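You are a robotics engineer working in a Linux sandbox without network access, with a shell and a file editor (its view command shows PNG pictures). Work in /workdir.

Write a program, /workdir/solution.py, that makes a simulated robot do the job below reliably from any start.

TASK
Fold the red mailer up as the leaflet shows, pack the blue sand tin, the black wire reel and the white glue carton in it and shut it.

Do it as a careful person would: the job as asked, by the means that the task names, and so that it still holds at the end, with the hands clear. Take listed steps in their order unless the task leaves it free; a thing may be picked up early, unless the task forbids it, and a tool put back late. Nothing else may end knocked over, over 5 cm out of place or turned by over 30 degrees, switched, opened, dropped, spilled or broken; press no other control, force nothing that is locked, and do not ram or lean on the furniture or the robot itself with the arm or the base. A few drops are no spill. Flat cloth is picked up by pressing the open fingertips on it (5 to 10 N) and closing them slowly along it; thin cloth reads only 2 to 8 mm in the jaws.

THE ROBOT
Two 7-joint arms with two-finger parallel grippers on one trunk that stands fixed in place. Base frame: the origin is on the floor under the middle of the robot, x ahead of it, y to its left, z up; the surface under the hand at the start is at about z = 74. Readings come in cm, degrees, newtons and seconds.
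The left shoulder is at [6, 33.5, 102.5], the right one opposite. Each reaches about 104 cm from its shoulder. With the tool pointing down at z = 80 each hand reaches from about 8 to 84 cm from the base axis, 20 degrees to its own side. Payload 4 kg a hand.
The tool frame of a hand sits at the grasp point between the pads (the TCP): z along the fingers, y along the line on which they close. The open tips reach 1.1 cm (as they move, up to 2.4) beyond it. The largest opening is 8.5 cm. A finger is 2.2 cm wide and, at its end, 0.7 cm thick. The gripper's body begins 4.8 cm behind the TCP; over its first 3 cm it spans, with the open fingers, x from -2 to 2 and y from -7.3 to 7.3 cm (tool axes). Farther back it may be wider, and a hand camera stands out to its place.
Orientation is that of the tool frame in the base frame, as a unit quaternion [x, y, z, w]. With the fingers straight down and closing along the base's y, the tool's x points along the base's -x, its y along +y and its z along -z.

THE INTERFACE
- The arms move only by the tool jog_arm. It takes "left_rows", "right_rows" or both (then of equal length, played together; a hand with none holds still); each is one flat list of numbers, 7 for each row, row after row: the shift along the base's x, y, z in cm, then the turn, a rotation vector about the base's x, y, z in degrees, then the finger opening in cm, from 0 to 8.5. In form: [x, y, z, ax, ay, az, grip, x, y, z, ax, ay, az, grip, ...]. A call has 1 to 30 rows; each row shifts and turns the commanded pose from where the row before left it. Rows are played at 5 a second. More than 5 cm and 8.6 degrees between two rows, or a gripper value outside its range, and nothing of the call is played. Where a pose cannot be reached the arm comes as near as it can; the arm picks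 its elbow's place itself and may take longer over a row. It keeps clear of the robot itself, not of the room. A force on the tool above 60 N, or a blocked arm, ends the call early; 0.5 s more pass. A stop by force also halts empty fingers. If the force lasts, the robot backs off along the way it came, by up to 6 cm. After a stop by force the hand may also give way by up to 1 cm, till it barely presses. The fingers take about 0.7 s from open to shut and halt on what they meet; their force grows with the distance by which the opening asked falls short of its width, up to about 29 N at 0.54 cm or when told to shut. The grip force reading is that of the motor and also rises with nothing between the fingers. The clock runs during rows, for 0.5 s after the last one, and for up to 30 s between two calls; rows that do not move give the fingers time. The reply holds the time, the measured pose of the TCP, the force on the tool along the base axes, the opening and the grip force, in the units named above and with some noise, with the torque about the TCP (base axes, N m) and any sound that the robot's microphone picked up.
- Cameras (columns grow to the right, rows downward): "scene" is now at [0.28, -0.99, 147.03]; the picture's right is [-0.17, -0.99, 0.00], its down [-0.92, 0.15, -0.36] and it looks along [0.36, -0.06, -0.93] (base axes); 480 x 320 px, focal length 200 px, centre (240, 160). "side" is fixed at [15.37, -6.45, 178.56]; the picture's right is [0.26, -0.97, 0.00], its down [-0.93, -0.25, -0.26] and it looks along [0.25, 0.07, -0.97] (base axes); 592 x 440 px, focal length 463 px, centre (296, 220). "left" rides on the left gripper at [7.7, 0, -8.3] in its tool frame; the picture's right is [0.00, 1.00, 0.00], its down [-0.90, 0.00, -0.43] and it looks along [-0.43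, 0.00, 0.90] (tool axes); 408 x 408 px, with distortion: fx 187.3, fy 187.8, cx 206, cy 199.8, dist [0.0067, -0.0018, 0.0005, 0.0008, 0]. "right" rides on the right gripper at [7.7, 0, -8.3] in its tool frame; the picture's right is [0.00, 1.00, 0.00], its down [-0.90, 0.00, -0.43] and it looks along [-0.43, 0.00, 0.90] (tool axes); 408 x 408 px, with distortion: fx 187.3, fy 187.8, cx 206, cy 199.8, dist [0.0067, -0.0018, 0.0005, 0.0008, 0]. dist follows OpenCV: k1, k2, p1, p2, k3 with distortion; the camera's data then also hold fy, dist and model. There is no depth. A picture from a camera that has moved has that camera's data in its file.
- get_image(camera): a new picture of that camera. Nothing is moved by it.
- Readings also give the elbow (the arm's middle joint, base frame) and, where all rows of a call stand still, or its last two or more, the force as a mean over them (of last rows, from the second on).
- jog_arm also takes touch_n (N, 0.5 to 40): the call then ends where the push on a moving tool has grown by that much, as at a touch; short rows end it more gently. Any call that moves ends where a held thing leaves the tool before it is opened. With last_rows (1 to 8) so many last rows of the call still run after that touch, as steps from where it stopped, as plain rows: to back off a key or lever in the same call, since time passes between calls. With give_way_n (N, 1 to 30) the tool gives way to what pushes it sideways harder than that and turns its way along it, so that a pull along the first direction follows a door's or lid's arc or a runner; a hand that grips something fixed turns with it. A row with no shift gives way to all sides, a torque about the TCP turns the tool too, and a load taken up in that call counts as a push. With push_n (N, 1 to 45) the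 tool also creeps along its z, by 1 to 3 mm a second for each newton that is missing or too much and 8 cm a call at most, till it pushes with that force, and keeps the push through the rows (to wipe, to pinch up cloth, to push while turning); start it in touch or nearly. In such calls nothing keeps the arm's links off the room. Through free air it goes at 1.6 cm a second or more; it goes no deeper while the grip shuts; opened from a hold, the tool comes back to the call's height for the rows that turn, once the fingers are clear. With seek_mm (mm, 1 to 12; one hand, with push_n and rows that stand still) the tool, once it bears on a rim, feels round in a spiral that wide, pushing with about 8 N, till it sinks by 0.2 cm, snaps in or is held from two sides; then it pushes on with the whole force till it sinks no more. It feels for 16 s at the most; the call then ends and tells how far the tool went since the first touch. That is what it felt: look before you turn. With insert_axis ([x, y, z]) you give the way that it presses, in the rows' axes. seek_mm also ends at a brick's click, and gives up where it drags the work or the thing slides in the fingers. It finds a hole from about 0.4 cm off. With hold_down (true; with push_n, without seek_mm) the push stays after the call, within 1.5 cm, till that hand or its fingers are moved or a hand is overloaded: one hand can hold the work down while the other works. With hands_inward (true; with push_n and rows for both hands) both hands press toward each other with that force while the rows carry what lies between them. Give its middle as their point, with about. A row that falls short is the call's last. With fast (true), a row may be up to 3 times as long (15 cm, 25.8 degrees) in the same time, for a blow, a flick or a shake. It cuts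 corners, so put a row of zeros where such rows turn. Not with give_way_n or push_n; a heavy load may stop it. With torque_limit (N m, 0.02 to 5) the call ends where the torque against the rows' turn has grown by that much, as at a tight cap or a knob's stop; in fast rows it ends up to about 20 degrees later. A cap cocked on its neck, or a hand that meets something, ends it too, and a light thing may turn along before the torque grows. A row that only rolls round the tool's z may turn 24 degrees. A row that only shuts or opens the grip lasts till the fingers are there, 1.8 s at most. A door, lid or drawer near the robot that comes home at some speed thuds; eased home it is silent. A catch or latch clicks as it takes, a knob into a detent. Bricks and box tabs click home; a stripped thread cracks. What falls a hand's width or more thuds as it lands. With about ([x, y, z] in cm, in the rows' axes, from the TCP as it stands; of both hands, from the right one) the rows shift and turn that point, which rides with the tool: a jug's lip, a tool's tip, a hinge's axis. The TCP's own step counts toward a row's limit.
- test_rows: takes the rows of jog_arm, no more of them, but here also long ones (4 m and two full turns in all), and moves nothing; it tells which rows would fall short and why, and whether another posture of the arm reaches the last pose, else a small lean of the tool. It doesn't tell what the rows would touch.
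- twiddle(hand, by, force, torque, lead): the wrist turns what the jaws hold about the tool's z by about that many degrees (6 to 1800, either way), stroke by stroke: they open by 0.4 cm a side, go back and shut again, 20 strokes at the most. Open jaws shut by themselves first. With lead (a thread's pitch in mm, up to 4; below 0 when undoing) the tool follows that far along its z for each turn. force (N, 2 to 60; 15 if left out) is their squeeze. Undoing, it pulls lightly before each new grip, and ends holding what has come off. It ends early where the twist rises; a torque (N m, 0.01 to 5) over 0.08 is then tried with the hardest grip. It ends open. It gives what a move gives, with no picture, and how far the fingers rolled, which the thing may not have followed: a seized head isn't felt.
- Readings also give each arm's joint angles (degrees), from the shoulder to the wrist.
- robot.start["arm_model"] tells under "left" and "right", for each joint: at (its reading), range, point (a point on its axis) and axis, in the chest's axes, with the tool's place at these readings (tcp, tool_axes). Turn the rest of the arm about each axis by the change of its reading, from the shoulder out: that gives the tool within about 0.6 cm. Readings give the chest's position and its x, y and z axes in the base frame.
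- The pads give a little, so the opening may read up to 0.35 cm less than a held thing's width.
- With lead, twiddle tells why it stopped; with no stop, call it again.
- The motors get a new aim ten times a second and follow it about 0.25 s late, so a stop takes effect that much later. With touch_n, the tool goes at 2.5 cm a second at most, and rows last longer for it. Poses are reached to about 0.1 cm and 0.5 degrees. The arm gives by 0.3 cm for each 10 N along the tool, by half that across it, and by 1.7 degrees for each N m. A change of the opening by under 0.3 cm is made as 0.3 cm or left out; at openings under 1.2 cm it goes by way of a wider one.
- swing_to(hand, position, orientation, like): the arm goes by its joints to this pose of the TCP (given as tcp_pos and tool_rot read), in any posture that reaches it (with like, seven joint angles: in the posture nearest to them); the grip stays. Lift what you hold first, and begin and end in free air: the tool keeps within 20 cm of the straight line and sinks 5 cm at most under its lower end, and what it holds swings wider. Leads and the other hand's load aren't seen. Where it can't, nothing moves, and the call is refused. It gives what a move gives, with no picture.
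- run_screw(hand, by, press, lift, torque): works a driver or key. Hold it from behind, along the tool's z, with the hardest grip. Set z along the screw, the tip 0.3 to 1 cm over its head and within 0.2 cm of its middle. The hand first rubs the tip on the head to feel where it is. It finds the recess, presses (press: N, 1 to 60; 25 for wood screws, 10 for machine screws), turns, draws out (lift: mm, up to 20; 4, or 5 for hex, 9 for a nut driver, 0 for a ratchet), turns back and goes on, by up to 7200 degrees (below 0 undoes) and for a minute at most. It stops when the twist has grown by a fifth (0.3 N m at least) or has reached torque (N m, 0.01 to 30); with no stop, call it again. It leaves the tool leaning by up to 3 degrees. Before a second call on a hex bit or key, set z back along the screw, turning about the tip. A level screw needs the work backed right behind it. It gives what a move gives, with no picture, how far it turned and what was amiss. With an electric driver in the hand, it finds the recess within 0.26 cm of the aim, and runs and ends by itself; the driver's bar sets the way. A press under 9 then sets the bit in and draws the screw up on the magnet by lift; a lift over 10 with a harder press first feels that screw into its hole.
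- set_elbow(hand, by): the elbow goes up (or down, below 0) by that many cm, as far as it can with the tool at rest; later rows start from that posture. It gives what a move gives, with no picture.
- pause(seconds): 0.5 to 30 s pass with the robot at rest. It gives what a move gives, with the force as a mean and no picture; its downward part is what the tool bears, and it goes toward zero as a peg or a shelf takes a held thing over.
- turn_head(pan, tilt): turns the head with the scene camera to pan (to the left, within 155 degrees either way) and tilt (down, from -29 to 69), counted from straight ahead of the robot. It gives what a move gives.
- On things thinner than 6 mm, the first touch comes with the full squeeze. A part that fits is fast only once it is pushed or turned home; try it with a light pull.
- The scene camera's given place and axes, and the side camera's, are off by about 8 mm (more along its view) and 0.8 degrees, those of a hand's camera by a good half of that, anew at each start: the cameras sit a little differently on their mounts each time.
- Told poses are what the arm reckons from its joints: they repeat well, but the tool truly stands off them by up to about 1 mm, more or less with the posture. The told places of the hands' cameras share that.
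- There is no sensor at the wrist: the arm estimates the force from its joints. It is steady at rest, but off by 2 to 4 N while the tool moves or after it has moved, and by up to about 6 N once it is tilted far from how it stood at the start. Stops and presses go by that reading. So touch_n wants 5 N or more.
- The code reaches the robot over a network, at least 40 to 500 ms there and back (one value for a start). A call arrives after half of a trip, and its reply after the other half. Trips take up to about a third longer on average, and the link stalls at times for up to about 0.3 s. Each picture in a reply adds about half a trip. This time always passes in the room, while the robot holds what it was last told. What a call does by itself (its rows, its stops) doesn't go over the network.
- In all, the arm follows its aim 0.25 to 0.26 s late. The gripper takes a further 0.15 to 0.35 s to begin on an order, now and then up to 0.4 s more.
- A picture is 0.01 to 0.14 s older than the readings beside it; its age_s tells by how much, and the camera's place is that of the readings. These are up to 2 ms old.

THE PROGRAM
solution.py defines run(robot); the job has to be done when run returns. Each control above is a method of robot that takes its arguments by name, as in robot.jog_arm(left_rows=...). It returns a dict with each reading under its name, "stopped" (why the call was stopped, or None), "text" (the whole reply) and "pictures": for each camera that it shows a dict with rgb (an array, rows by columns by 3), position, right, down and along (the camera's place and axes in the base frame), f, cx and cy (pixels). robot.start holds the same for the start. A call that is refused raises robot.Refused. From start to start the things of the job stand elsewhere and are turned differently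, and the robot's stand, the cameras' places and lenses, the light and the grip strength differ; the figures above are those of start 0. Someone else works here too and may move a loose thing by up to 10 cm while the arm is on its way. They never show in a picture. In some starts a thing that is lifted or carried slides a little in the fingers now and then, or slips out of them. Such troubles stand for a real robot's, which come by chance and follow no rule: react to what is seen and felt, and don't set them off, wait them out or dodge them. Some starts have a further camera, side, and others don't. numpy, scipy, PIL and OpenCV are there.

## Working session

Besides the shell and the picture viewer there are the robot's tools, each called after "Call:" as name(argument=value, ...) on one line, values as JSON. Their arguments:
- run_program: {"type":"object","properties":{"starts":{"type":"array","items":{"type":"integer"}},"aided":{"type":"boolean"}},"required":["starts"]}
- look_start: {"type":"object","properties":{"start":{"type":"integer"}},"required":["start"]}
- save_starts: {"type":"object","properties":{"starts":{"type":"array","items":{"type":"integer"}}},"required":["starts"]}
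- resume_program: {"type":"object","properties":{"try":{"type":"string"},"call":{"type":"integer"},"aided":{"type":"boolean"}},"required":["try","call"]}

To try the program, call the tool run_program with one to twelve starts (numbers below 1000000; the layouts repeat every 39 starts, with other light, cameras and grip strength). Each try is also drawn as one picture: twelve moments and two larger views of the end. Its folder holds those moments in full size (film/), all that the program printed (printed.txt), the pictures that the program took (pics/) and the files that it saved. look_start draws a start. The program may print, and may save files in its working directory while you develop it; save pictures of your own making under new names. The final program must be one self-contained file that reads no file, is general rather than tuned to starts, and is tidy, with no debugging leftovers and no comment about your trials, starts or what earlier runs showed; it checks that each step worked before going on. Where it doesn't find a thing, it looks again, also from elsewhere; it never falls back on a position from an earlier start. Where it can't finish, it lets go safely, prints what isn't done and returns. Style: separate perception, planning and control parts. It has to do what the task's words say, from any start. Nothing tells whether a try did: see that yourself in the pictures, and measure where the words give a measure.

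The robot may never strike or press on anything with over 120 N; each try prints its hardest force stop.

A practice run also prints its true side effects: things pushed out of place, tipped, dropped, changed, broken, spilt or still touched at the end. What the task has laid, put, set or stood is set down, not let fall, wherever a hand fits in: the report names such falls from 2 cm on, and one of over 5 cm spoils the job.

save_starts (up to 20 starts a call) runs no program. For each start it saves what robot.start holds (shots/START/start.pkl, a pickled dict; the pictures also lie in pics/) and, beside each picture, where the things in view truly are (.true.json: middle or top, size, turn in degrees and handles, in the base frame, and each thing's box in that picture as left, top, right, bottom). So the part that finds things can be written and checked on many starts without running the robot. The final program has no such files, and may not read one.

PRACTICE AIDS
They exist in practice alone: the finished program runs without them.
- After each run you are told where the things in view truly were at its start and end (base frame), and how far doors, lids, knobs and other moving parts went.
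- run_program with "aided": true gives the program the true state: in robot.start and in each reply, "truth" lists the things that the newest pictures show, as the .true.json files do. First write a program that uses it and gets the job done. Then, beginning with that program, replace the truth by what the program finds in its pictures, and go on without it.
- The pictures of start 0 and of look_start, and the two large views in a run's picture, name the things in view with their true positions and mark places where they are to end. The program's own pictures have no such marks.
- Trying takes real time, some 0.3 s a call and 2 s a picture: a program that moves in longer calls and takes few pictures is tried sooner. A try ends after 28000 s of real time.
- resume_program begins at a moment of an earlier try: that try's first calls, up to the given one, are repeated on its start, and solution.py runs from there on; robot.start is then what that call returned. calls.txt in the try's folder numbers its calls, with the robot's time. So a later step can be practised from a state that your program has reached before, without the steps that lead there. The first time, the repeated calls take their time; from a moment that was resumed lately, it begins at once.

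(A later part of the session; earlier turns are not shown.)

```bash
cd /workdir; cat src/d_control.py src/e_job.py
```

```text
# ======================================================================================
# Control
# ======================================================================================

ROWS_PER_CALL, ROWS_PER_SECOND = 30, 5
ELBOW_UP = np.array([40.0, 25, 0, 90, 0, 65, 0])        # joint angles from which postures are sought
ELBOW_LIMITS = np.array([-39.0, 112.0])                 # the lowest y and z that an elbow should take
HEAD_ROOM = 12.0                                        # from an elbow to the mast that bears the head
AMPLE_EASE = 10.0
FREE_AIR = TABLE + 24                                   # above the standing lid


class ArmModel:
    """The kinematics of one arm, from the joint axes that the robot tells."""

    def __init__(self, start, hand):
        model, chest = start['arm_model'][hand], np.array(start['chest axes'], float)
        self.zero, self.ranges = np.array(model['at'], float), np.array(model['range'], float)
        self.points = model['point'] @ chest + start['chest position']
        self.joint_axes = model['axis'] @ chest
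        self.joint_axes /= np.linalg.norm(self.joint_axes, axis=1, keepdims=True)
        self.tcp = model['tcp'] @ chest + start['chest position']
        self.tool = Rotation.from_matrix((model['tool_axes'] @ chest).T).as_matrix()

    def forward(self, joints):
        """The tool's place and axes at these joint angles, and each joint's place and axis."""
        turn, shift, points, axes = np.eye(3), np.zeros(3), [], []
        for point, axis, angle in zip(self.points, self.joint_axes, joints - self.zero):
            points.append(turn @ point + shift)
            axes.append(turn @ axis)
            turn = turn @ turn_about(axis, angle)
            shift = points[-1] - turn @ point
        return turn @ self.tcp + shift, turn @ self.tool, np.array(points), np.array(axes)

    def solve(self, joints, pose, steps, elbow_pull=np.zeros(3)):
        """The joint angles that reach a pose with the least motion, the elbow drawn along elbow_pull."""
        for _ in range(steps):
            place, tool, points, axes = self.forward(joints)
            miss = np.concatenate([(pose.place - place) / 30, np.radians(turn_between(tool, pose.axes))])
            slopes = np.vstack([np.cross(axes, place - points).T / 30, axes.T])
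            inverse = slopes.T @ np.linalg.inv(slopes @ slopes.T + 1e-4 * np.eye(6))
            pull = np.cross(axes, points[3] - points) @ elbow_pull * (np.arange(7) < 3)
            change = inverse @ miss + 0.01 * (pull - inverse @ slopes @ pull)
            joints = joints + np.degrees(change) * 0.3 / max(np.abs(change).max(), 0.3)
        return joints

    def ease(self, joints):
        """How far a posture is from being cramped: a joint near its end, or the elbow low or far out."""
        to_ends = np.minimum(joints - self.ranges[:, 0], self.ranges[:, 1] - joints)[[0, 2, 4, 5, 6]]
        return min(to_ends.min() - 10, 2 * (self.forward(joints)[2][3, 1:] - ELBOW_LIMITS).min())

    def least_ease(self, joints, poses):
        """The least ease on the way through these poses; a straight wrist or an elbow at the head lessens it too."""
        least = AMPLE_EASE
        for pose in poses:
            joints = self.solve(joints, pose, 6)
            from_mast = np.hypot(*self.forward(joints)[2][3, :2])
            least = min(least, self.ease(joints), (joints[5] - 5) / 2, from_mast - HEAD_ROOM)
        return least

    def best_posture(self, pose, ahead=()):
        """The joint angles for a pose, with the elbow up, from which the poses ahead are reached most easily."""
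        postures = [wrapped(self.solve(ELBOW_UP, pose, 200, Z + outward * HANDS[pose.hand] * Y))
                    for outward in (0.15, 0, 0.3, -0.15, -0.3)]
        return max(postures, key=lambda joints: self.least_ease(joints, [pose, *ahead]))

    def easy_rows(self, joints, poses):
        """How many of these poses the arm follows before its posture gets cramped."""
        before = self.ease(joints)
        for count, pose in enumerate(poses):
            joints = self.solve(joints, pose, 3)
            now = self.ease(joints)
            if now < min(0, before - 0.3):
                return count
            before = now
        return len(poses)


def pose_between(start, goal, share):
    axes = turn_about(turn_between(start.axes, goal.axes), share) @ start.axes
    return goal._replace(place=start.place + share * (goal.place - start.place), axes=axes)


def row_between(start, goal):
    return np.concatenate([goal.place - start.place, turn_between(start.axes, goal.axes), [goal.grip]])


def gap_between(first, second):
    return sum(np.linalg.norm(first[hand].place - second[hand].place) for hand in HANDS)


def fill_in(start, waypoints, move):
    """The poses of both hands, row by row, through the waypoints."""
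    track = []
    for goal in waypoints:
        rows = np.array([row_between(start[hand], goal[hand]) for hand in HANDS])
        length = max(np.linalg.norm(rows[:, :3], axis=1).max() / move.step,
                     np.linalg.norm(rows[:, 3:6], axis=1).max() / move.turn)
        count = max(int(np.ceil(length - 0.03)), 1)
        track += [{hand: pose_between(start[hand], goal[hand], (i + 1) / count) for hand in HANDS}
                  for i in range(count)]
        start = goal
    return track


class Arms:
    """Plays moves on the robot, and keeps track of what the hands were told since they were last parked."""

    def __init__(self, robot):
        self.robot, self.readings, self.clicks = robot, robot.start, 0
        self.models = {hand: ArmModel(robot.start, hand) for hand in HANDS}
        self.aims = {hand: self.pose(hand) for hand in HANDS}
        self.trail, self.floors = [self.aims], dict.fromkeys(HANDS, 0.0)

    def call(self, control, **arguments):
        try:
            reply = getattr(self.robot, control)(**arguments)
        except self.robot.Refused as refusal:
            raise Trouble(f'the robot refused: {refusal}') from refusal
        self.readings = {**self.readings, **reply}
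        self.clicks += sum(line.count('click') for line in reply['text'].splitlines() if line.startswith('heard'))
        return reply

    def view(self, camera):
        return View(camera, self.call('get_image', camera=camera)['pictures'][camera])

    def opening(self, hand):
        return float(np.clip(self.readings[f'{hand}_gripper_width'], 0, 8.5))

    def joints(self, hand):
        return np.array(self.readings[f'{hand}_joint angles'], float)

    def pose(self, hand):
        axes = Rotation.from_quat(self.readings[f'{hand}_tool_rot']).as_matrix()
        grip = self.opening(hand)
        return Pose(hand, np.array(self.readings[f'{hand}_tcp_pos'], float), axes, grip * (grip > 1.2))

    def park(self, *poses):
        """Goes to poses in free air, by the joints if the straight way fails, and sets the aims right there."""
        try:
            self.play([Move(*poses)])
        except Trouble as trouble:
            print(f'Going another way: {trouble}')
            self.back_off()
            for pose in poses:
                self.swing(pose, self.models[pose.hand].best_posture(pose))
        self.aims = {**self.aims, **{pose.hand: self.pose(pose.hand)._replace(grip=pose.grip) for pose in poses}}
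        self.trail, self.floors = [self.aims], dict.fromkeys(HANDS, 0.0)

    def swing(self, pose, joints):
        reply = self.call('swing_to', hand=pose.hand, position=pose.place.tolist(),
                          orientation=Rotation.from_matrix(pose.axes).as_quat().tolist(), like=joints.tolist())
        self.aims = {**self.aims, pose.hand: self.pose(pose.hand)._replace(grip=self.aims[pose.hand].grip)}
        if reply['stopped']:
            raise Trouble(reply['stopped'])

    def get_ready(self, hand, ahead):
        """Changes the posture of an arm where it stands, if that makes the poses ahead easier to reach."""
        model = self.models[hand]
        enough = model.least_ease(self.joints(hand), ahead) + 3
        if enough < AMPLE_EASE:
            joints = model.best_posture(self.aims[hand], ahead)
            if model.least_ease(joints, ahead) > enough:
                self.swing(self.aims[hand], joints)

    def play(self, moves):
        moves = list(moves)
        for hand in HANDS:
            ahead = [pose for pose in poses_of(moves) if pose.hand == hand]
            if ahead and self.aims[hand].place[2] > FREE_AIR:
                self.get_ready(hand, ahead)
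        for move in moves:
            if self.opening(move.paths[0][0].hand) >= move.till:
                self.make(move)

    def make(self, move):
        paths = [[raised(pose, max(self.floors[pose.hand] - pose.place[2], 0)) for pose in path] for path in move.paths]
        waypoints = [{**self.aims, **{path[0].hand: path[min(i, len(path) - 1)] for path in paths}}
                     for i in range(max(map(len, paths)))]
        (self.press if move.press else self.follow)(waypoints, move)

    def follow(self, waypoints, move):
        waypoints = waypoints + waypoints[-1:] * round(move.wait * ROWS_PER_SECOND)
        while waypoints:
            track = fill_in(self.aims, waypoints, move)
            waypoints = track[self.jog(self.uncramped(track[:ROWS_PER_CALL]), move):]

    def press(self, waypoints, move):
        """Goes on row by row while the force is under the move's limit; till it is parked, the hand goes no lower."""
        hand = move.paths[0][0].hand
        for row in fill_in(self.aims, waypoints, move):
            if np.linalg.norm(self.readings[f'{hand}_contact_force']) < move.press:
                self.jog([row], move)
        self.floors[hand] = self.aims[hand].place[2]
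        if move.wait:
            self.call('pause', seconds=move.wait)

    def uncramped(self, track):
        """The first part of a track that the arms follow at ease; an elbow is moved if that part is too short."""
        def easy_rows():
            return min((self.models[hand].easy_rows(self.joints(hand), [row[hand] for row in track]), hand)
                       for hand in HANDS)

        count, hand = easy_rows()
        if count < min(3, len(track)):
            if self.aims[hand].place[2] > FREE_AIR:
                self.get_ready(hand, [row[hand] for row in track])
            else:
                self.call('set_elbow', hand=hand, by=20.0)
            count = max(easy_rows()[0], 4)
        return track if count >= len(track) else track[:count - 1]

    def jog(self, track, move):
        """Plays a track in one call, and tells how many of its rows are done."""
        rows = {hand: np.array([row_between(a[hand], b[hand]) for a, b in zip([self.aims] + track, track)])
                for hand in HANDS}
        busy = {hand for hand in HANDS if np.abs(rows[hand][:, :6]).max() > 1e-3}
        busy |= {path[0].hand for path in move.paths}
        arguments = {f'{hand}_rows': rows[hand].round(5).ravel().tolist() for hand in busy}
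        reply = self.call('jog_arm', **arguments, **({'touch_n': move.touch} if move.touch else {}))
        stop = reply['stopped']
        row = re.search(r'row (\d+)', stop or '')
        done = int(row[1]) if row else len(track)
        self.trail += track[:done]
        if not stop and 'out of reach' not in reply['text']:
            self.aims = track[-1]
            return done
        self.aims = {hand: self.pose(hand)._replace(grip=track[done - 1][hand].grip) for hand in HANDS}
        if not stop:
            if gap_between(self.aims, track[-1]) > 2.5:
                raise Trouble('a hand fell short')
            return done
        if 'as much as was asked' in stop:
            raise Touched('a hand met something')
        if 'held thing left' not in stop:
            raise Trouble(stop)
        if move.laden:
            raise Slipped('the fingers lost their hold')
        return done

    def retrace(self):
        """Goes back the way that the hands came, from the row nearest to where they stand."""
        way = self.trail[::-1]
        while len(way) > 1 and gap_between(self.aims, way[1]) <= gap_between(self.aims, way[0]):
            way.pop(0)
        self.play([Move(*([row[hand] for row in way] for hand in HANDS))])

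    def back_off(self):
        """Opens the fingers a little, and draws both hands back along themselves and then up."""
        paths = []
        for hand in HANDS:
            pose = self.pose(hand)
            low = pose.place[2] < FREE_AIR
            pose = pose._replace(grip=min(self.opening(hand) + 1.3, 8.5))
            back = pose.place - 7 * low * pose.axes[:, 2]
            paths.append([pose] * 4 + [pose._replace(place=back),
                                       pose._replace(place=np.append(back[:2], max(back[2], TABLE + 27)))])
        self.play([Move(*paths, step=2)])

    def recover(self, trouble):
        """Gets the hands clear: back along their way if they can, else straight up."""
        ways = [self.back_off] if isinstance(trouble, Slipped) else [self.retrace, self.back_off]
        for way in ways:
            with suppress(Trouble):
                return way()


# ======================================================================================
# The job
# ======================================================================================

LOOKOUTS = ((0, 35), (-70, 25), (50, 40))       # the hands' turn and outward lean, the usual pair first
LEAST_SCORE = 0.35                              # of an item that is taken as found
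SIDE_FACING = OTHER                             # the mailer's side next to each hand once it is turned round


class Job:
    """The steps of the job. Each is checked by sight, and repeated where it hasn't worked."""

    def __init__(self, robot):
        self.arms = Arms(robot)
        self.mailer = {'x': 45.0, 'y': 10.0, 'heading': 0.0, **dict.fromkeys(FOLDS, 0.0)}
        self.room, self.views, self.stowed, self.grip_height = None, [], set(), LOW_GRIP

    def steps(self):
        return [('find the mailer', self.survey),
                ('fold the front wall up', self.front_wall),
                ('fold the back wall up', self.back_wall),
                *((f'fold the ears in with the {hand} hand', partial(self.ears, hand)) for hand in ('right', 'left')),
                *((f'roll a side wall with the {hand} hand', partial(self.side_wall, hand)) for hand in HANDS),
                *((f'pack the {name}', partial(self.pack, name)) for name in GOODS),
                ('fold the tuck flap', self.tuck_flap),
                *((f'fold a wing with the {hand} hand', partial(self.wing, hand)) for hand in HANDS),
                ('shut the lid', self.lid)]

    # ------------------------------------------------------------ looking

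    def look_from(self, turn, outward):
        self.arms.park(*(lookout(self.mailer, hand, turn, outward) for hand in HANDS))
        return [self.arms.view(hand) for hand in HANDS]

    def survey(self):
        """Finds the flat blank, calibrates the cameras on it, and sees how much room there is."""
        first = [View(camera, self.arms.robot.start['pictures'][camera]) for camera in ('scene', *HANDS)]
        self.mailer = search_mailer(first, self.mailer)
        for hand in HANDS:
            pose = lookout(self.mailer, hand, *LOOKOUTS[-1])
            self.arms.swing(pose, self.arms.models[hand].best_posture(pose))
        for _ in range(3):
            views = [view for place in LOOKOUTS[::-1] for view in self.look_from(*place)] + [self.arms.view('scene')]
            self.mailer = search_mailer(views[-3:], self.mailer)
            mailer, share = calibrate(views, self.mailer)
            if share > 0.8:
                self.mailer, self.room = mailer, find_room(first + views, mailer)
                return
        raise Trouble('no flat blank is seen')

    def inspect(self, worked=()):
        """Sees where the mailer stands and how far the folds worked on went; else looks at all, from elsewhere."""
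        if 10 < self.mailer['back wall'] < 60:      # the blank may have rocked onto its lid
            worked = ['base', *worked]
        for place, folds in zip(LOOKOUTS, (worked, worked, FOLDS)):
            self.views = self.look_from(*place)
            mailer, share = track_mailer(self.views, self.mailer, folds)
            if share > 0.6:
                self.mailer = mailer
                return
        raise Trouble('the mailer is not seen as it should be')

    def stands_at(self, place, mailer, distance, angle):
        return (np.hypot(mailer['x'] - place['x'], mailer['y'] - place['y']) < distance
                and abs(wrapped(mailer['heading'] - place['heading'])) < angle)

    # ------------------------------------------------------------ trying

    def achieve(self, act, usual, done, place=None, tries=3):
        """Acts, with the mailer at a place, and inspects until done() holds; usual is what the action makes of it."""
        for attempt in range(tries):
            if done():
                return
            if place:
                self.bring_to(place)
            try:
                act(attempt)
                self.mailer.update(usual)
            except Trouble as trouble:
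                print(f'Backing off: {trouble}')
                self.arms.recover(trouble)
            self.inspect([name for name in usual if name in FOLDS])
        if not done():
            raise Trouble(f'it did not work in {tries} tries')

    def fold(self, act, usual, least, place=None, tries=3):
        """Acts until the folds named in least have gone at least so far."""
        self.achieve(act, usual, lambda: all(self.mailer[name] >= least[name] for name in least), place, tries)

    def with_either_hand(self, plan, *arguments):
        self.arms.play(easier(lambda hand: plan(self.mailer, hand, *arguments)))

    def with_hold(self, hand, plan):
        """One hand follows the plan while the other holds the front wall."""
        self.arms.play(take_hold(self.mailer, OTHER[hand], self.grip_height))
        seen, _ = track_mailer([self.arms.view(hand)], self.mailer, ())
        if not self.stands_at(self.mailer, seen, 0.7, 4):
            raise Trouble('the mailer is not where the hand holds')
        self.arms.play(plan(self.mailer, hand))
        self.arms.play(let_go(self.mailer, OTHER[hand], self.grip_height))

    def bring_to(self, place):
        self.achieve(lambda _: self.with_either_hand(carry, place, self.room, self.grip_height),
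                     {**place, 'front wall': 88}, lambda: self.stands_at(place, self.mailer, 2.5, 7), tries=5)

    # ------------------------------------------------------------ folding

    def front_wall(self):
        def lift(attempt):
            self.achieve(lambda _: self.arms.play(draw_away(self.mailer)), {}, lambda: edge_is_free(self.mailer))
            self.with_either_hand(lift_front_wall, min(2.0 + 0.2 * attempt, 2.8))

        def fold_over(_):
            self.fold(lift, {'front wall': 24}, {'front wall': 14}, tries=5)
            self.with_either_hand(fold_front_wall)

        self.fold(fold_over, {'front wall': 95, 'left front ear': -44, 'right front ear': -44}, {'front wall': 84})

    def back_wall(self):
        place = work_place(self.room, 0)
        self.fold(lambda _: self.with_either_hand(crease_back_wall),
                  {'base': 0, 'back wall': 29, 'front wall': 85}, {'back wall': 20}, place, tries=5)
        self.fold(lambda _: self.arms.play(raise_back_wall(self.mailer, 'left')),
                  {'base': 0, 'back wall': 48}, {'back wall': 40}, place)
        self.fold(lambda _: self.arms.play(fold_back_wall(self.mailer, 'left')),
                  {'back wall': 98, 'front wall': 80, 'left back ear': -42, 'right back ear': -42},
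                  {'back wall': 87}, place, tries=4)

    def ears(self, hand):
        ears = [f'{SIDE_FACING[hand]} {end} ear' for end in ('front', 'back')]
        self.fold(lambda _: self.with_hold(hand, fold_ears), {'back wall': 88, **dict.fromkeys(ears, 86)},
                  dict.fromkeys(ears, 60), work_place(self.room, 180))

    def side_wall(self, hand):
        side, clicks = SIDE_FACING[hand], self.arms.clicks

        def stands():
            return self.mailer[f'{side} outer wall'] > 80

        def roll(attempt):
            curled = self.mailer[f'{side} wall top'] + self.mailer[f'{side} inner wall'] > 60
            self.with_hold(hand, partial(seat_side_wall, x=2.5 * (-1) ** attempt) if stands()
                           else partial(roll_side_wall, curled=curled))

        self.achieve(roll, {f'{side} {name}': 90 for name in ('outer wall', 'wall top', 'inner wall')},
                     lambda: stands() and self.arms.clicks >= clicks + 2, work_place(self.room, 180), tries=4)

    def tuck_flap(self):
        self.fold(lambda _: self.with_hold('left', fold_tuck_flap), {'tuck flap': 55}, {'tuck flap': 40},
                  work_place(self.room, 180))

    def wing(self, hand):
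        wing = f'{SIDE_FACING[hand]} lid wing'
        self.fold(lambda _: self.with_hold(hand, fold_wing), {wing: 91}, {wing: 80}, work_place(self.room, 180))

    def lid(self):
        flaps = ('tuck flap', 'left lid wing', 'right lid wing')
        self.fold(lambda _: self.arms.play(shut_lid(self.mailer)), {'lid': 91, **dict.fromkeys(flaps, 89)},
                  {'lid': 85, **dict.fromkeys(flaps, 75)}, shutting_place(self.room))

    # ------------------------------------------------------------ packing

    def views_from(self, poses):
        views = []
        for pose in poses:
            self.arms.park(pose)
            views.append(self.arms.view(pose.hand))
        return views

    def find_goods(self, name):
        """Looks from one place after another till the item shows; tells also where its neighbours are."""
        for spot in search_spots(self.mailer, self.room):
            views = self.views_from(lookout(spot, 'right', outward=lean, distance=27) for lean in (-20, 0))
            region = (self.room.near + 1, self.room.far), (spot['y'] - 24, spot['y'] + 20)
            finds = {item: find_item(views, self.mailer, item, region, 0.2) for item in GOODS}
            finds = {item: found for item, found in finds.items() if found.score > LEAST_SCORE}
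            if name in finds:
                yield finds.pop(name), [found.place for found in finds.values()]

    def hover_over(self, name):
        """Sees an item from the open hand over it; returns it with the hand's turn, or without if it isn't free."""
        for found, neighbours in self.find_goods(name):
            for _ in range(3):
                if not lies_free(self.mailer, name, found):
                    return found, None
                views = self.views_from(hover_poses(name, found, grasp_turn(name, found, neighbours)))
                before, found = found, find_item(views, self.mailer, name, square_round(found.place, 11), 0.1)
                if found.score < LEAST_SCORE:
                    break
                if np.hypot(*(found.place - before.place)[:2]) < 1.5:
                    return found, grasp_turn(name, found, neighbours)
        raise Trouble(f'the {name} is not found')

    def in_berth(self, name):
        """The item as last seen, if it lies in its berth."""
        berth = berth_place(self.mailer, name)
        found = match_item(self.views, self.mailer, name, GOODS[name], square_round(berth, 2), 0.15, berth[2])
        return found if found.score > LEAST_SCORE and lies_in_berth(self.mailer, name, found) else None

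    def set_down(self, name):
        """Lowers the held item into its berth, and lets go on the floor or at a touch just short of it."""
        if abs(self.arms.opening('right') - GOODS[name].length + 0.08) > 0.3:
            raise Slipped(f'the {name} is not in the hand')
        berth = berth_pose(self.mailer, name, 0, self.arms.aims['right'].grip)
        try:
            self.arms.play(lower(berth))
        except Touched:
            if self.arms.aims['right'].place[2] > berth.place[2] + 1.7:
                raise
        self.arms.play(release(self.mailer, name, self.arms.aims['right']))
        self.stowed.add(name)

    def stow(self, name):
        """Takes an item into its berth; if it has fallen where the fingers can't take it, it is only drawn free."""
        if found := self.in_berth(name):
            self.arms.play(retake(self.mailer, name, found))
        else:
            found, turn = self.hover_over(name)
            if turn is None:
                return self.arms.play(draw_item(self.mailer, name, found))
            self.arms.play(fetch(self.mailer, name, found, turn))
        self.set_down(name)

    def pack(self, name):
        """Packs an item, and sees to it that those packed before it still lie in their berths."""
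        def astray():
            return [item for item in GOODS if item in self.stowed | {name}
                    and not (item in self.stowed and self.in_berth(item))]

        self.grip_height = HIGH_GRIP
        self.achieve(lambda _: self.stow(astray()[0]), {}, lambda: not astray(), packing_place(self.room), tries=10)


def run(robot):
    job = Job(robot)
    steps = job.steps()
    for number, (_, step) in enumerate(steps):
        try:
            step()
        except Trouble as trouble:
            print(f'Stopped: {trouble}. Not done: ' + '; '.join(what for what, _ in steps[number:]))
            with suppress(Trouble):
                job.arms.back_off()
            return
    print('The mailer is folded, packed and shut.')
```

```bash
cd /workdir; cat src/z_dev.py rec.py drops.py dropx.py evi.py build.sh mkres.py
```

```text
# ---------------- dev hooks (not part of the final program)
import time as _time, builtins as _b
_LOG=[None]
def print(*a,loud=False):
    if LOCAL[0]: return _b.print(*a)
    if _LOG[0] is None: _LOG[0]=open('log.txt','w')
    _b.print(*a,file=_LOG[0],flush=True)
    if loud or str(a[0]).startswith(('STOP','DONE','Back')): _b.print(*a)
TRUTH={}; SEEN=set(); LOCAL=[False]; T0=_time.time()
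def _ab(n): return ''.join(w[0] for w in n.split()) if n!='lid' else n
def _note(reply):
    SEEN.clear()
    for t in reply.get('truth',[]): n=t['name'].replace('red mailer ',''); TRUTH[n]=t; SEEN.add(n)
def _true(m):
    t=TRUTH['red mailer']; return {**m,'x':t['centre'][0],'y':t['centre'][1],'heading':m['heading']+wrapped(t['yaw']+90-m['heading']),**{n:TRUTH[n]['now'] for n in FOLDS if n in TRUTH and 'now' in TRUTH[n]},**({'base':0} if LOCAL[0] else {})}
_call=Arms.call
def call(self,control,**kw):
    r=_call(self,control,**kw); _note(r)
    ex=[l for l in r['text'].split('\n') if l.startswith(('heard','touch:','WARN'))]
    if control=='set_elbow': print(f"   elbow {kw['hand']} t={r['t']:.0f}",np.round(r[kw['hand']+'_elbow']).astype(int),np.round(r[kw['hand']+'_joint angles']).astype(int))
    if control=='jog_arm' and 'out of reach' in r['text']: ex+=[l[:260] for l in r['text'].split('\n') if 'out of reach' in l]
    if control=='swing_to': ex.append(f"swing {kw['hand']} {np.round(r[kw['hand']+'_joint angles']).astype(int)} off {np.abs(np.array(r[kw['hand']+'_joint angles'])-kw['like']).max():.0f}")
    if not LOCAL[0] and 'right_elbow' in r:
        if r['right_elbow'][1]<-39.5: ex.append(f"ELBOW {np.round(r['right_elbow'])}")
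        for h in HANDS:
            if r[h+'_joint angles'][5]<15: ex.append(f"Q6 {h} {r[h+'_joint angles'][5]:.0f}")
    if r['stopped']: ex.append('STOP '+r['stopped'][:70])
    if ex: print(f"   t={r['t']:.0f}",*ex)
    return r
Arms.call=call
_track=track_mailer; _last={}
def track_mailer(views,mailer,worked):
    t0=_time.time()
    m,share=(_true(mailer),1.0) if LOCAL[0] else _track(views,mailer,worked)
    out=f" see{len(views)} t={JOB[0].arms.readings['t']:.0f} ({m['x']:.1f},{m['y']:.1f},{m['heading']:.0f}) q={share:.2f}"
    if 'red mailer' in TRUTH:
        t=_true(m); out+='' if LOCAL[0] else f" err({m['x']-t['x']:.2f},{m['y']-t['y']:.2f},{m['heading']-t['heading']:.1f})"
        out+=' '+' '.join(f"{_ab(n)}={m[n]:.0f}"+('' if LOCAL[0] else f"/{t[n]:.0f}") for n in FOLDS if n in worked or abs(m[n]-_last.get(n,0))>4 or(n in SEEN and abs(m[n]-t[n])>6))
    else: out+=' '+' '.join(f"{_ab(n)}={m[n]:.0f}" for n in FOLDS if n in worked or abs(m[n]-_last.get(n,0))>4)
    _last.update(m)
    if len(views)>1 or not LOCAL[0]: print(out)
    if not LOCAL[0]: _dump('track',views,mailer,worked,m)
    return m,share
_N=[0]
def _dump(kind,views,*rest):
    import pickle
    _N[0]+=1; pickle.dump(([v.raw for v in views],rest,dict(TRUTH),set(SEEN)),open(f'{_N[0]:03d}_{kind}.pkl','wb'))
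_vinit=View.__init__
def vinit(self,camera,picture): _vinit(self,camera,picture); self.raw=(camera,picture)
View.__init__=vinit
_find=match_item; TRUE_ITEMS=[False]
def _true_item(name,region,shape=None):
    t=TRUTH[name]; xr,yr=region; lo,hi=t['foot_top_z']; sh=ON_EDGE[name] if hi-lo>4.4 else GOODS[name]
    return Found(np.r_[t['centre'][:2],lo],t.get('heading',t['yaw']),float(xr[0]<t['centre'][0]<xr[1] and yr[0]<t['centre'][1]<yr[1] and shape in(None,sh)),sh)
def _say(name,f,cell):
    t=TRUTH.get(name)
    e=f"err{np.round(np.r_[f.place[:2]-t['centre'][:2],f.place[2]-t['foot_top_z'][0]],1)}"+('' if f.shape.round else f" {wrapped(2*(f.heading-t['yaw']))/2:.0f}")+(f" tilt{t['tilt']}" if t['tilt'] else '') if t and name in SEEN else ''
    if f.score>0.3 or cell==0.1: print(f"  {name.split()[-1]} c{cell} {np.round(f.place,1)} s={f.score:.2f}{' EDGE'*(f.shape!=GOODS[name])} {e}")
def match_item(views,mounts,name,shape,region,cell,level,*a):
    if LOCAL[0]: return _true_item(name,region,shape)
    f=_find(views,mounts,name,shape,region,cell,level,*a)
    if cell==0.15: _say(name,f,cell)
    return _true_item(name,region,shape) if TRUE_ITEMS[0] and cell==0.15 else f
_fi=find_item
def find_item(views,mounts,name,region,cell,*a):
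    if LOCAL[0]: return _true_item(name,region)
    f=_fi(views,mounts,name,region,cell,*a); _dump('item',views,mounts,name,*region,cell); _say(name,f,cell)
    return _true_item(name,region) if TRUE_ITEMS[0] else f
_cal=calibrate
def calibrate(views,mailer):
    m,share=(_true(mailer),1.0) if LOCAL[0] else _cal(views,mailer)
    if not LOCAL[0]:
        _dump('cal',views,mailer)
        print(f" cal q={share:.2f}",*[np.round([m[k] for k in mount_keys(h)],2) for h in HANDS],*([np.round([m[k]-_true(m)[k] for k in PLACE],2)] if TRUTH else []))
    return m,share
_room=find_room
def find_room(views,mailer):
    r=_room(views[:3] if LOCAL[0] else views,JOB[1] if LOCAL[0] else mailer); print(' room',*np.round(r)); return r
_search=search_mailer
def search_mailer(views,mailer):
    if LOCAL[0] and views[0].camera!='scene': return mailer
    m=_search(views,mailer)
    if LOCAL[0]: JOB.append(_cal(views,m)[0])
    return m
_view=Arms.view
def view(self,camera):
    if LOCAL[0]: v=View.__new__(View); v.camera='none'; return v
    return _view(self,camera)
Arms.view=view
JOB=[]; FIRST,LAST,RESUME=0,99,None
def run(robot):
    LOCAL[0]=type(robot).__name__=='Sim'; _note(robot.start); job=Job(robot); JOB.append(job)
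    if RESUME: RESUME(job)
    for number,(what,step) in list(enumerate(job.steps()))[FIRST:LAST+1]:
        print(f"[{number}] {what} t={job.arms.readings['t']:.0f}")
        if not LOCAL[0]: __import__('pickle').dump((job.mailer,job.room and tuple(job.room)),open(f'state{number}.pkl','wb'))
        try: step()
        except Trouble as trouble:
            print('STOPPED',trouble)
            with suppress(Trouble): job.arms.back_off()
            return
    print('DONE',f"t={job.arms.readings['t']:.0f}")
VERBOSE=[0]; NOISE=[0.0]; _seen={}; _rng=np.random.default_rng(0)
def fm(v,n): return '('+','.join(f'{x+0.0:.{n}f}' for x in np.round(v,n)+0.0)+')'
_play=Arms.play; _make=Arms.make; _I=[0]
def play(self,moves): _I[0]=-1; _play(self,moves)
def make(self,mv):
        _I[0]+=1; i=_I[0]
        try: _make(self,mv)
        finally:
          if VERBOSE[0] or not LOCAL[0]:
            m=JOB[0].mailer; F=turn_about(Z,m['heading']); o=np.array([m['x'],m['y'],TABLE]); out=f"    {i} t={self.readings['t']:.0f}"
            for p in mv.paths:
                h=p[0].hand; q=self.pose(h); w=self.opening(h); out+=f" {h[0].upper()}{fm((q.place+q.axes[:,2]*tip_reach(w)-o)@F,1)}F{fm(self.readings[h+'_contact_force']@F,0)}"+(f'g{w:.2f}' if abs(w-p[-1].grip)>0.12 else '')
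            if 'red mailer' in TRUTH:
                t=_true(m); b=np.r_[((np.array([t['x'],t['y'],TABLE])-o)@F)[:2],t['heading']-m['heading']]
                if abs(b-_seen.get('b',0)).max()>0.15: out+=' box'+fm(b,1); _seen['b']=b
                for n in FOLDS:
                    if abs(t[n]-_seen.get(n,0))>2.5: out+=f' {_ab(n)}={t[n]:.0f}'; _seen[n]=t[n]
            print(out)
Arms.play=play; Arms.make=make
_tm=track_mailer
def track_mailer(views,mailer,worked):
    m,q=_tm(views,mailer,worked)
    if LOCAL[0] and NOISE[0]:
        m={**m,'x':m['x']+NOISE[0]*_rng.uniform(-1,1),'y':m['y']+NOISE[0]*_rng.uniform(-1,1),'heading':m['heading']+NOISE[0]*4*_rng.uniform(-1,1)}
    return m,q
"""rec.py START idx.. [v] : recovery in the replica from the landings in /tmp/drops.pkl"""
import sys,pickle,copy,io,contextlib,numpy as np,mujoco
from scipy.spatial.transform import Rotation as Rot
from sim import Sim
no=int(sys.argv[1]); L=pickle.load(open('/tmp/drops.pkl','rb')); V='v' in sys.argv
def one(i):
    G={'__name__':'sol'}; exec(''.join(open(f'src/{n}.py').read() for n in('a_head','b_see','c_plan','d_control','e_job','z_dev')),G); G['LOCAL'][0]=True; G['VERBOSE'][0]=V
    n,x,y,p,A=L[i]; step=7+list(G['GOODS']).index(n); sim=Sim(no); G['_note'](sim.start); job=G['Job'](sim); G['JOB'].append(job)
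    d,sp,K,job.mailer,room,aims=pickle.load(open(f'/tmp/snap/{no}_{step}.pkl','rb')); sim.d=d; sim.m.qpos_spring[:]=sp; sim.__dict__.update(K)
    job.room=G['Room'](*room); job.arms.aims={h:G['Pose'](*q) for h,q in aims.items()}; job.stowed=set(list(G['GOODS'])[:step-7]); job.grip_height=G['HIGH_GRIP']
    buf=io.StringIO(); acts=[]
    def state():
        b=sim.d.body(n); B=sim.d.body('base'); M=B.xmat.reshape(3,3); q=(b.xpos-B.xpos)@M*100; R=M.T@b.xmat.reshape(3,3)
        return f"({q[0]:.1f},{q[1]:.1f},{q[2]+.14:.1f};{np.degrees(np.arccos(np.clip(R[2,2],-1,1))):.0f}"+(f"/{np.degrees(np.arctan2(R[1,0],R[0,0]))%180-90:.0f})" if 'cart' in n else ')')
    with contextlib.redirect_stdout(sys.stdout if V else buf):
        job.arms.call('pause',seconds=.5); job.inspect(); job.bring_to(G['packing_place'](job.room))
        B=d.body('base'); M=B.xmat.reshape(3,3).copy(); a=sim.m.jnt_qposadr[sim.m.body(n).jntadr[0]]
        d.qpos[a:a+3]=B.xpos+M@(p-[0,0,.12])/100; d.qpos[a+3:a+7]=Rot.from_matrix(M@A).as_quat(scalar_first=True); job.arms.call('pause',seconds=.5); job.inspect()
        st=job.stow
        def stow(name):
            acts.append(name.split()[-1][0]+state()); st(name)
        job.stow=stow; t0=sim.d.time; ok='OK'
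        try: job.pack(n)
        except G['Trouble'] as e: ok='FAIL'
    T=sorted({t.strip() for l in buf.getvalue().split('\n') if 'touch:' in l for t in l.split('touch:')[1].split(',')})
    print(i,ok,*acts,state(),f'f{sim.fmax:.0f}',*[t.replace('right ','').replace('left ','') for t in T if not any(g in t for g in G['GOODS'])],buf.getvalue().count('Backing') or '',flush=True)
if __name__=='__main__':
    I=[int(a) for a in sys.argv[2:] if a.isdigit()]
    if not I:
        for i,(n,x,y,p,A) in enumerate(L):
            if 6.2<y<13.3: print(i,n.split()[-1][0],np.round(p,0).astype(int),round(np.degrees(np.arccos(np.clip(A[2,2],-1,1)))),end=' | ')
    from multiprocessing import Pool
    with Pool(2) as P: P.map(one,I,1)
"""drops.py START: where goods land when let fall along the way in (replica)."""
import sys,pickle,numpy as np,mujoco,copy,collections
from scipy.spatial.transform import Rotation as Rot
from sim import Sim
no=int(sys.argv[1]); sim=Sim(no); rng=np.random.default_rng(0); OUT=[]
for step,(n,hh,yb,tilt) in zip((7,8,9),(('blue sand tin',1.55,-3.9,8),('black wire reel',1.3,2.7,-2),('white glue carton',1.3,0,0))):
    d0,sp,K,mailer,room,aims=pickle.load(open(f'/tmp/snap/{no}_{step}.pkl','rb')); C=collections.defaultdict(list)
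    way=[(-2.7,y,0,-1) for y in np.arange(17,yb,-.25)]+([(x,yb,1,0) for x in np.arange(-2.7,2.3,.25)] if step<9 else [])
    for x,y,vx,vy in way:
        sim.d=copy.copy(d0); sim.m.qpos_spring[:]=sp; sim.__dict__.update(copy.deepcopy(K)); d=sim.d; B=d.body('base'); M=B.xmat.reshape(3,3).copy(); o=B.xpos*100-[0,0,.14]
        j=sim.m.body(n).jntadr[0]; a=sim.m.jnt_qposadr[j]; v=sim.m.jnt_dofadr[j]
        R=Rot.from_matrix(M)*Rot.from_euler('zx',[90,-tilt],degrees=True)
        d.qpos[a:a+3]=(o+M@[x,y,8.3+hh])/100; d.qpos[a+3:a+7]=R.as_quat(scalar_first=True); d.qvel[v:v+3]=M@[vx,vy,0]*rng.uniform(0.05,.15); d.qvel[v+3:v+6]=rng.normal(0,.5,3)
        sim.run(2.0); b=d.body(n); B=d.body('base'); M=B.xmat.reshape(3,3); p=(b.xpos-B.xpos)@M*100+[0,0,.14]; A=M.T@b.xmat.reshape(3,3)
        t=np.degrees(np.arccos(np.clip(A[2,2],-1,1))); ins=abs(p[0])<5.6 and abs(p[1])<9
        k='flat' if t<6 else 'flipped' if t>174 else ('end' if step==9 and abs(A[2,0])>.99 else 'side') if abs(t-90)<5 else 'lean'
        C[('in ' if ins else 'out ')+k].append((x,y,p,t)); OUT.append((n,x,y,p,A))
    print(n,len(way))
    for k,v in C.items(): print('  ',k,len(v),' '.join(f'({x:.0f},{y:.1f})->({p[0]:.1f},{p[1]:.1f},{p[2]:.1f};{t:.0f})' for x,y,p,t in v[::max(1,len(v)//4)]))
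pickle.dump(OUT,open('/tmp/drops.pkl','wb'))
"""dropx.py RUN 'ys' : extra.py that lets each good fall at these y (box frame), then looks"""
import sys,subprocess
run,ys=sys.argv[1:3]
body=f'''
job.grip_height=HIGH_GRIP; job.inspect(); job.bring_to(packing_place(job.room))
for name,y in zip(GOODS,{ys}):
    found,turn=job.hover_over(name); A.play(pick_up(name,found,turn)); g=A.aims['right'].grip; x=-2.7
    if isinstance(y,tuple): x,y=y
    p=berth_pose(job.mailer,name,CLEAR,g,x,y)
    A.play([Move([berth_pose(job.mailer,name,CLEAR,g,-2.7,21),p],step=3),Move(p._replace(grip=8.5),wait=1.5)])
    A.back_off(); job.inspect(); _dump('drop',job.views,job.mailer)
    t=TRUTH[name]; print('DROP',name,np.round((np.array(t['centre'])-[job.mailer['x'],job.mailer['y'],TABLE])@turn_about(Z,job.mailer['heading']),1),t['yaw'],t['tilt'],loud=True)
for dx,dy in((8,-5),(3,0),(3,-12)):
    spot={{'x':job.mailer['x']+dx,'y':job.mailer['y']+dy}}
    _dump('over',job.views_from(lookout(spot,'right',outward=lean,distance=27) for lean in(-20,0,20)),job.mailer)
'''
subprocess.run(['python','mkres.py',run,'7','6',body]); subprocess.run(['./build.sh','dev','/tmp/extra.py'])
"""evi.py runs..: re-runs find_item on dumped views"""
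import sys,pickle,glob,os,numpy as np
G={}; exec(''.join(open(f'/workdir/src/{n}.py').read() for n in('a_head','b_see')),G); G['cv2'].setNumThreads(1)
def one(f):
    raws,(m,name,xr,yr,cell),T,SEEN=pickle.load(open(f,'rb'))
    if name not in T: return
    V=[G['View'](*r) for r in raws]; xr=(xr[0]+2*(cell==0.2 and '026' in f),xr[1]); r=G['find_item'](V,m,name,(xr,yr),cell) if cell!=0.15 else G['match_item'](V,m,name,(xr,yr),cell,74.28); t=T[name]; c=np.array(t['centre'])-G['GOODS'][name].height/2*G['Z']
    return f,name.split()[-1],cell,r.place-c,r.score,bool(xr[0]<c[0]<xr[1] and yr[0]<c[1]<yr[1]),c,G['wrapped'](2*(r.heading-t['yaw']))/2
if __name__=='__main__':
    F=sorted(f for r in sys.argv[1:] for f in glob.glob(f'runs/{r}*/*item.pkl'))
    from multiprocessing import Pool
    with Pool(2) as P: O=[o for o in P.map(one,F,4) if o]
    for cell in(0.2,0.1,0.15):
      for n in('tin','reel','carton'):
        A=[o for o in O if o[2]==cell and o[1]==n]; here=lambda o:o[5] and(o[6][2]>74.6 or cell==0.15)
        P=[o for o in A if here(o)]; N=[o for o in A if not here(o)]
        if P:
          E=np.array([o[3] for o in P]); print(cell,n,len(P),'max',abs(E).max(0).round(2),'rms',np.sqrt((E**2).mean(0)).round(2),'wrong level',int((abs(E[:,2])>0.5).sum()),'score',np.percentile([o[4] for o in P],[0,50]).round(2),'| absent',len(N),round(max([o[4] for o in N]+[0]),2),*(['hd',round(max(abs(o[7]) for o in P))] if n=='carton' else []))
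#!/bin/sh
# build.sh          -> final program;  build.sh dev [extra.py] -> with hooks
cd /workdir
if [ "$1" = dev ]; then cat src/a_head.py src/b_see.py src/c_plan.py src/d_control.py src/e_job.py src/z_dev.py $2 > solution.py
else cat src/a_head.py src/b_see.py src/c_plan.py src/d_control.py src/e_job.py > solution.py; fi
"""mkres.py RUN STEP LAST [body] -> /tmp/extra.py : resume with the job state saved at that step; body (python, has job, A, m) runs first"""
import sys,pickle,textwrap,numpy as np
run,step,last=sys.argv[1],int(sys.argv[2]),int(sys.argv[3]); body=sys.argv[4] if len(sys.argv)>4 else 'pass'
m,room=pickle.load(open(f'runs/{run}/state{step}.pkl','rb'))
m={k:float(v) for k,v in m.items()}; room=tuple(map(float,room))
open('/tmp/extra.py','w').write(f'''
FIRST,LAST={step},{last}
def RESUME(job):
    job.mailer={m!r}; job.room=Room(*{room!r}); A=job.arms; m=job.mailer
{textwrap.indent(body,'    ')}
''')
```

```bash
cd /workdir; export OMP_NUM_THREADS=1; nproc; ls /tmp/drops.pkl /tmp/snap | head -30; time python rec.py 22 16 29 2>&1 | tail -20
```

```text
1
/tmp/drops.pkl

/tmp/snap:
13_1.pkl
13_10.pkl
13_11.pkl
13_12.pkl
13_13.pkl
13_2.pkl
13_3.pkl
13_4.pkl
13_5.pkl
13_6.pkl
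13_7.pkl
13_8.pkl
13_9.pkl
22_1.pkl
22_10.pkl
22_11.pkl
22_12.pkl
22_13.pkl
22_14.pkl
22_2.pkl
22_3.pkl
22_4.pkl
22_5.pkl
22_6.pkl
22_7.pkl
22_8.pkl
22_9.pkl
29 OK t(-2.7,2.5,1.8;180) t(1.6,-3.0,1.8;180) t(2.1,-3.6,1.8;180) (2.3,-3.7,1.8;180) f23 
16 FAIL t(-2.4,12.3,1.5;0) t(-7.5,4.9,2.5;90) t(-14.3,-1.1,2.5;90) t(-8.8,0.5,2.5;90) t(-9.5,-8.7,2.5;90) t(10.4,-38.9,2.5;90) t(28.4,-65.9,2.5;90) t(153.3,-228.6,-71.5;90) t(277.8,-405.6,-71.5;90) t(402.4,-582.6,-71.5;90) (526.9,-759.6,-71.5;90) f31 camera~leaflet WARN: joint4 limit unreachable 6
real	0m31.177s
user	0m41.899s
sys	0m0.117s
```

```bash
cd /workdir; export OMP_NUM_THREADS=1; python rec.py 22 16 v 2>&1 | head -40; python rec.py 22 29 v 2>&1 | head -40; grep -n "friction\|cylinder" sim.py | head -30
```

```text
    0 t=397 L(0.0,-17.2,28.6)F(0,0,0) R(0.0,17.2,28.6)F(0,0,0) fw=90 bw=90 lid=-6 lfe=89 lbe=89 low=89 lwt=92 liw=88 rfe=89 rbe=89 row=89 rwt=91 riw=89
 see2 t=397 (49.1,18.3,180) q=1.00 fw=90 bw=90 lid=-6 lfe=89 lbe=89 low=89 lwt=92 liw=88 rfe=89 rbe=89 row=89 rwt=91 riw=89
    0 t=400 L(-5.7,0.0,8.5)F(0,0,0) R(0.1,31.0,31.2)F(0,0,0)
    1 t=402 L(-5.7,0.0,4.7)F(0,0,0)
    2 t=404 L(-5.6,0.0,3.5)F(0,0,1)g0.26
    3 t=406 L(-5.6,7.3,3.5)F(0,0,0)g0.26 box(0.1,7.3,0.0)
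    4 t=407 L(-5.6,7.3,4.5)F(0,0,0)
    5 t=411 L(0.1,-9.9,28.6)F(0,0,0)
    0 t=412 L(0.0,-17.2,28.6)F(0,0,0) R(0.0,17.2,28.6)F(0,0,0) box(0.0,0.0,0.0)
 see2 t=412 (49.0,11.0,180) q=1.00 fw=90
    0 t=413 L(0.0,-17.2,28.6)F(0,0,0) R(0.0,17.2,28.6)F(0,0,0)
 see2 t=413 (49.0,11.0,180) q=1.00 
    0 t=415 R(11.0,18.3,29.4)F(0,0,0)
    0 t=416 R(8.6,27.5,30.9)F(0,0,0)
    0 t=420 R(-1.3,12.3,4.2)F(0,0,0)
    1 t=426 R(-1.3,12.3,3.3)F(0,-1,11)
    2 t=431 R(-11.9,12.3,2.6)F(0,0,0)
    3 t=434 R(-2.9,12.3,20.2)F(0,0,0)
    0 t=435 L(0.0,-17.2,28.6)F(0,0,0) R(0.0,17.2,28.6)F(0,0,0)
 see2 t=435 (49.0,11.0,180) q=1.00 
    0 t=438 R(11.0,18.3,29.4)F(0,0,0)
    0 t=439 R(8.6,27.5,30.9)F(0,0,0)
    0 t=440 R(3.0,24.3,29.4)F(0,0,0)
    0 t=441 R(3.0,33.5,31.0)F(0,0,0)
    0 t=443 R(19.0,24.3,29.4)F(0,0,0)
    0 t=444 R(12.0,33.5,30.1)F(0,0,0)
    0 t=447 R(3.4,-3.4,27.0)F(0,0,0)
    0 t=448 R(-3.3,5.0,30.6)F(0,0,0)
    0 t=451 R(-7.0,7.2,6.1)F(0,0,0)
    1 t=458 R(-7.0,7.1,4.9)F(1,-2,9)
    2 t=461 R(-11.6,7.2,4.8)F(-2,-1,7) box(0.2,-0.1,-1.0)
   elbow right t=462 [ 41 -12 115] [ 32  73   6  17 -12 100 -30]
   t=463 WARN: right joint4 limit
    3 t=465 R(-2.9,7.2,20.2)F(0,0,0)
    0 t=466 L(0.0,-17.2,28.6)F(0,0,0) R(0.0,17.2,28.6)F(0,0,0)
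 see2 t=466 (48.8,11.1,179) q=1.00 
   t=469 touch: blue sand tin~leaflet
    0 t=469 R(10.5,18.6,29.4)F(0,0,0) box(0.0,0.0,0.0)
    0 t=470 R(8.0,27.7,30.9)F(0,0,0)
    0 t=471 R(2.4,24.4,29.4)F(0,0,0)
    0 t=397 L(0.0,-17.2,28.6)F(0,0,0) R(0.0,17.2,28.6)F(0,0,0) fw=90 bw=90 lid=-6 lfe=89 lbe=89 low=89 lwt=92 liw=88 rfe=89 rbe=89 row=89 rwt=91 riw=89
 see2 t=397 (49.1,18.3,180) q=1.00 fw=90 bw=90 lid=-6 lfe=89 lbe=89 low=89 lwt=92 liw=88 rfe=89 rbe=89 row=89 rwt=91 riw=89
    0 t=400 L(-5.7,0.0,8.5)F(0,0,0) R(0.1,31.0,31.2)F(0,0,0)
    1 t=402 L(-5.7,0.0,4.7)F(0,0,0)
    2 t=404 L(-5.6,0.0,3.5)F(0,0,1)g0.26
    3 t=406 L(-5.6,7.3,3.5)F(0,0,0)g0.26 box(0.1,7.3,0.0)
    4 t=407 L(-5.6,7.3,4.5)F(0,0,0)
    5 t=411 L(0.1,-9.9,28.6)F(0,0,0)
    0 t=412 L(0.0,-17.2,28.6)F(0,0,0) R(0.0,17.2,28.6)F(0,0,0) box(0.0,0.0,0.0)
 see2 t=412 (49.0,11.0,180) q=1.00 fw=90
    0 t=413 L(0.0,-17.2,28.6)F(0,0,0) R(0.0,17.2,28.6)F(0,0,0)
 see2 t=413 (49.0,11.0,180) q=1.00 
    0 t=415 R(11.0,18.3,29.4)F(0,0,0)
    0 t=416 R(8.6,27.5,30.9)F(0,0,0)
    0 t=418 R(3.0,24.3,29.4)F(0,0,0)
    0 t=419 R(3.0,33.5,31.0)F(0,0,0)
    0 t=420 R(19.0,24.3,29.4)F(0,0,0)
    0 t=422 R(12.0,33.5,30.1)F(0,0,0)
    0 t=425 R(3.4,-3.4,27.0)F(0,0,0)
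    0 t=426 R(-3.3,5.0,30.6)F(0,0,0)
   t=427 WARN: right joint6 limit
    0 t=430 R(-1.6,2.5,4.5)F(0,0,0)
    1 t=435 R(-1.6,2.5,3.6)F(0,0,11)
    2 t=440 R(3.2,-3.7,3.6)F(-2,3,10)
    3 t=442 R(-2.9,2.5,20.2)F(0,0,0)
    0 t=444 L(0.0,-17.2,28.6)F(0,0,0) R(0.0,17.2,28.6)F(0,0,0)
 see2 t=444 (49.0,11.0,180) q=1.00 
    0 t=446 R(11.0,18.3,29.4)F(0,0,0)
    0 t=447 R(8.6,27.5,30.9)F(0,0,0)
    0 t=449 R(3.0,24.3,29.4)F(0,0,0)
    0 t=450 R(3.0,33.5,31.0)F(0,0,0)
    0 t=451 R(19.0,24.3,29.4)F(0,0,0)
    0 t=453 R(12.0,33.5,30.1)F(0,0,0)
    0 t=456 R(3.4,-3.4,27.0)F(0,0,0)
    0 t=457 R(-3.3,5.0,30.6)F(0,0,0)
   t=458 WARN: right joint4 limit, right joint jump, right joint6 limit
   t=459 swing right [ 43  63  81   0 -87 121 -46] off 25
   t=460 WARN: right joint4 limit, right unreachable, right joint6 limit
   t=461 WARN: right joint4 limit, right joint6 limit
   elbow right t=461 [ 32  -8 124] [  47   59 -178  -36  170   93  -46]
43:            col=f'rgba="0.72 0.16 0.15 1" friction="{mu}" priority="2" mass="{m}" solref="0.004 1" solimp="0.98 0.995 0.001" name="{n}"'
46:            if par: j=f'<body name="{n}"><joint name="{n}" pos="{S([*h,0])}" axis="{S(ax,1)}" armature="2e-5" damping="{2e-4*L}" frictionloss="{0.115*ty*L}" solreffriction="0.004 1" solimpfriction="0.999 0.9999 0.001" range="-100 178"/>'
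53:            dark=f'rgba="0.05 0.05 0.05 1" contype="{bit}" conaffinity="{7-bit}" mass="0.001" friction="0.7" priority="1" solref="0.004 1" solimp="0.95 0.99 0.001"'
64:            <body gravcomp="1"><geom name="{h} palm" type="cylinder" pos="0 0 -0.105" size="0.0375 0.041" {dark}/><geom name="{h} driver" type="box" pos="0 0 -0.076" size="0.0135 0.062 0.012" {dark}/>
70:        for n,o,g,hh in(('blue sand tin',-7.3,'type="cylinder" size=".025 .0155" mass=".1" rgba=".1 .2 .6 1"',1.55),('black wire reel',.3,'type="cylinder" size=".024 .013" mass=".06" rgba=".08 .08 .08 1"',1.3),('white glue carton',7.4,'type="box" size=".033 .016 .013" mass=".04" rgba=".9 .9 .88 1"',1.3)):
71:            goods+=f'<body name="{n}" pos="{S([*(bc+o*u),75+hh])}" euler="0 0 {b["yaw"]}"><freejoint/><geom name="{n}" {g} friction=".6" solref=".004 1"/></body>'
76:        <worldbody><geom name="table" type="box" pos="{S([E+40,20,72])}" size=".4 .7 .02" friction="{mu}" solref=".004 1" solimp=".98 .995 .001" rgba=".25 .42 .33 1"/><geom name="floor" type="plane" size="3 3 1" rgba=".6 .52 .42 1"/>
```

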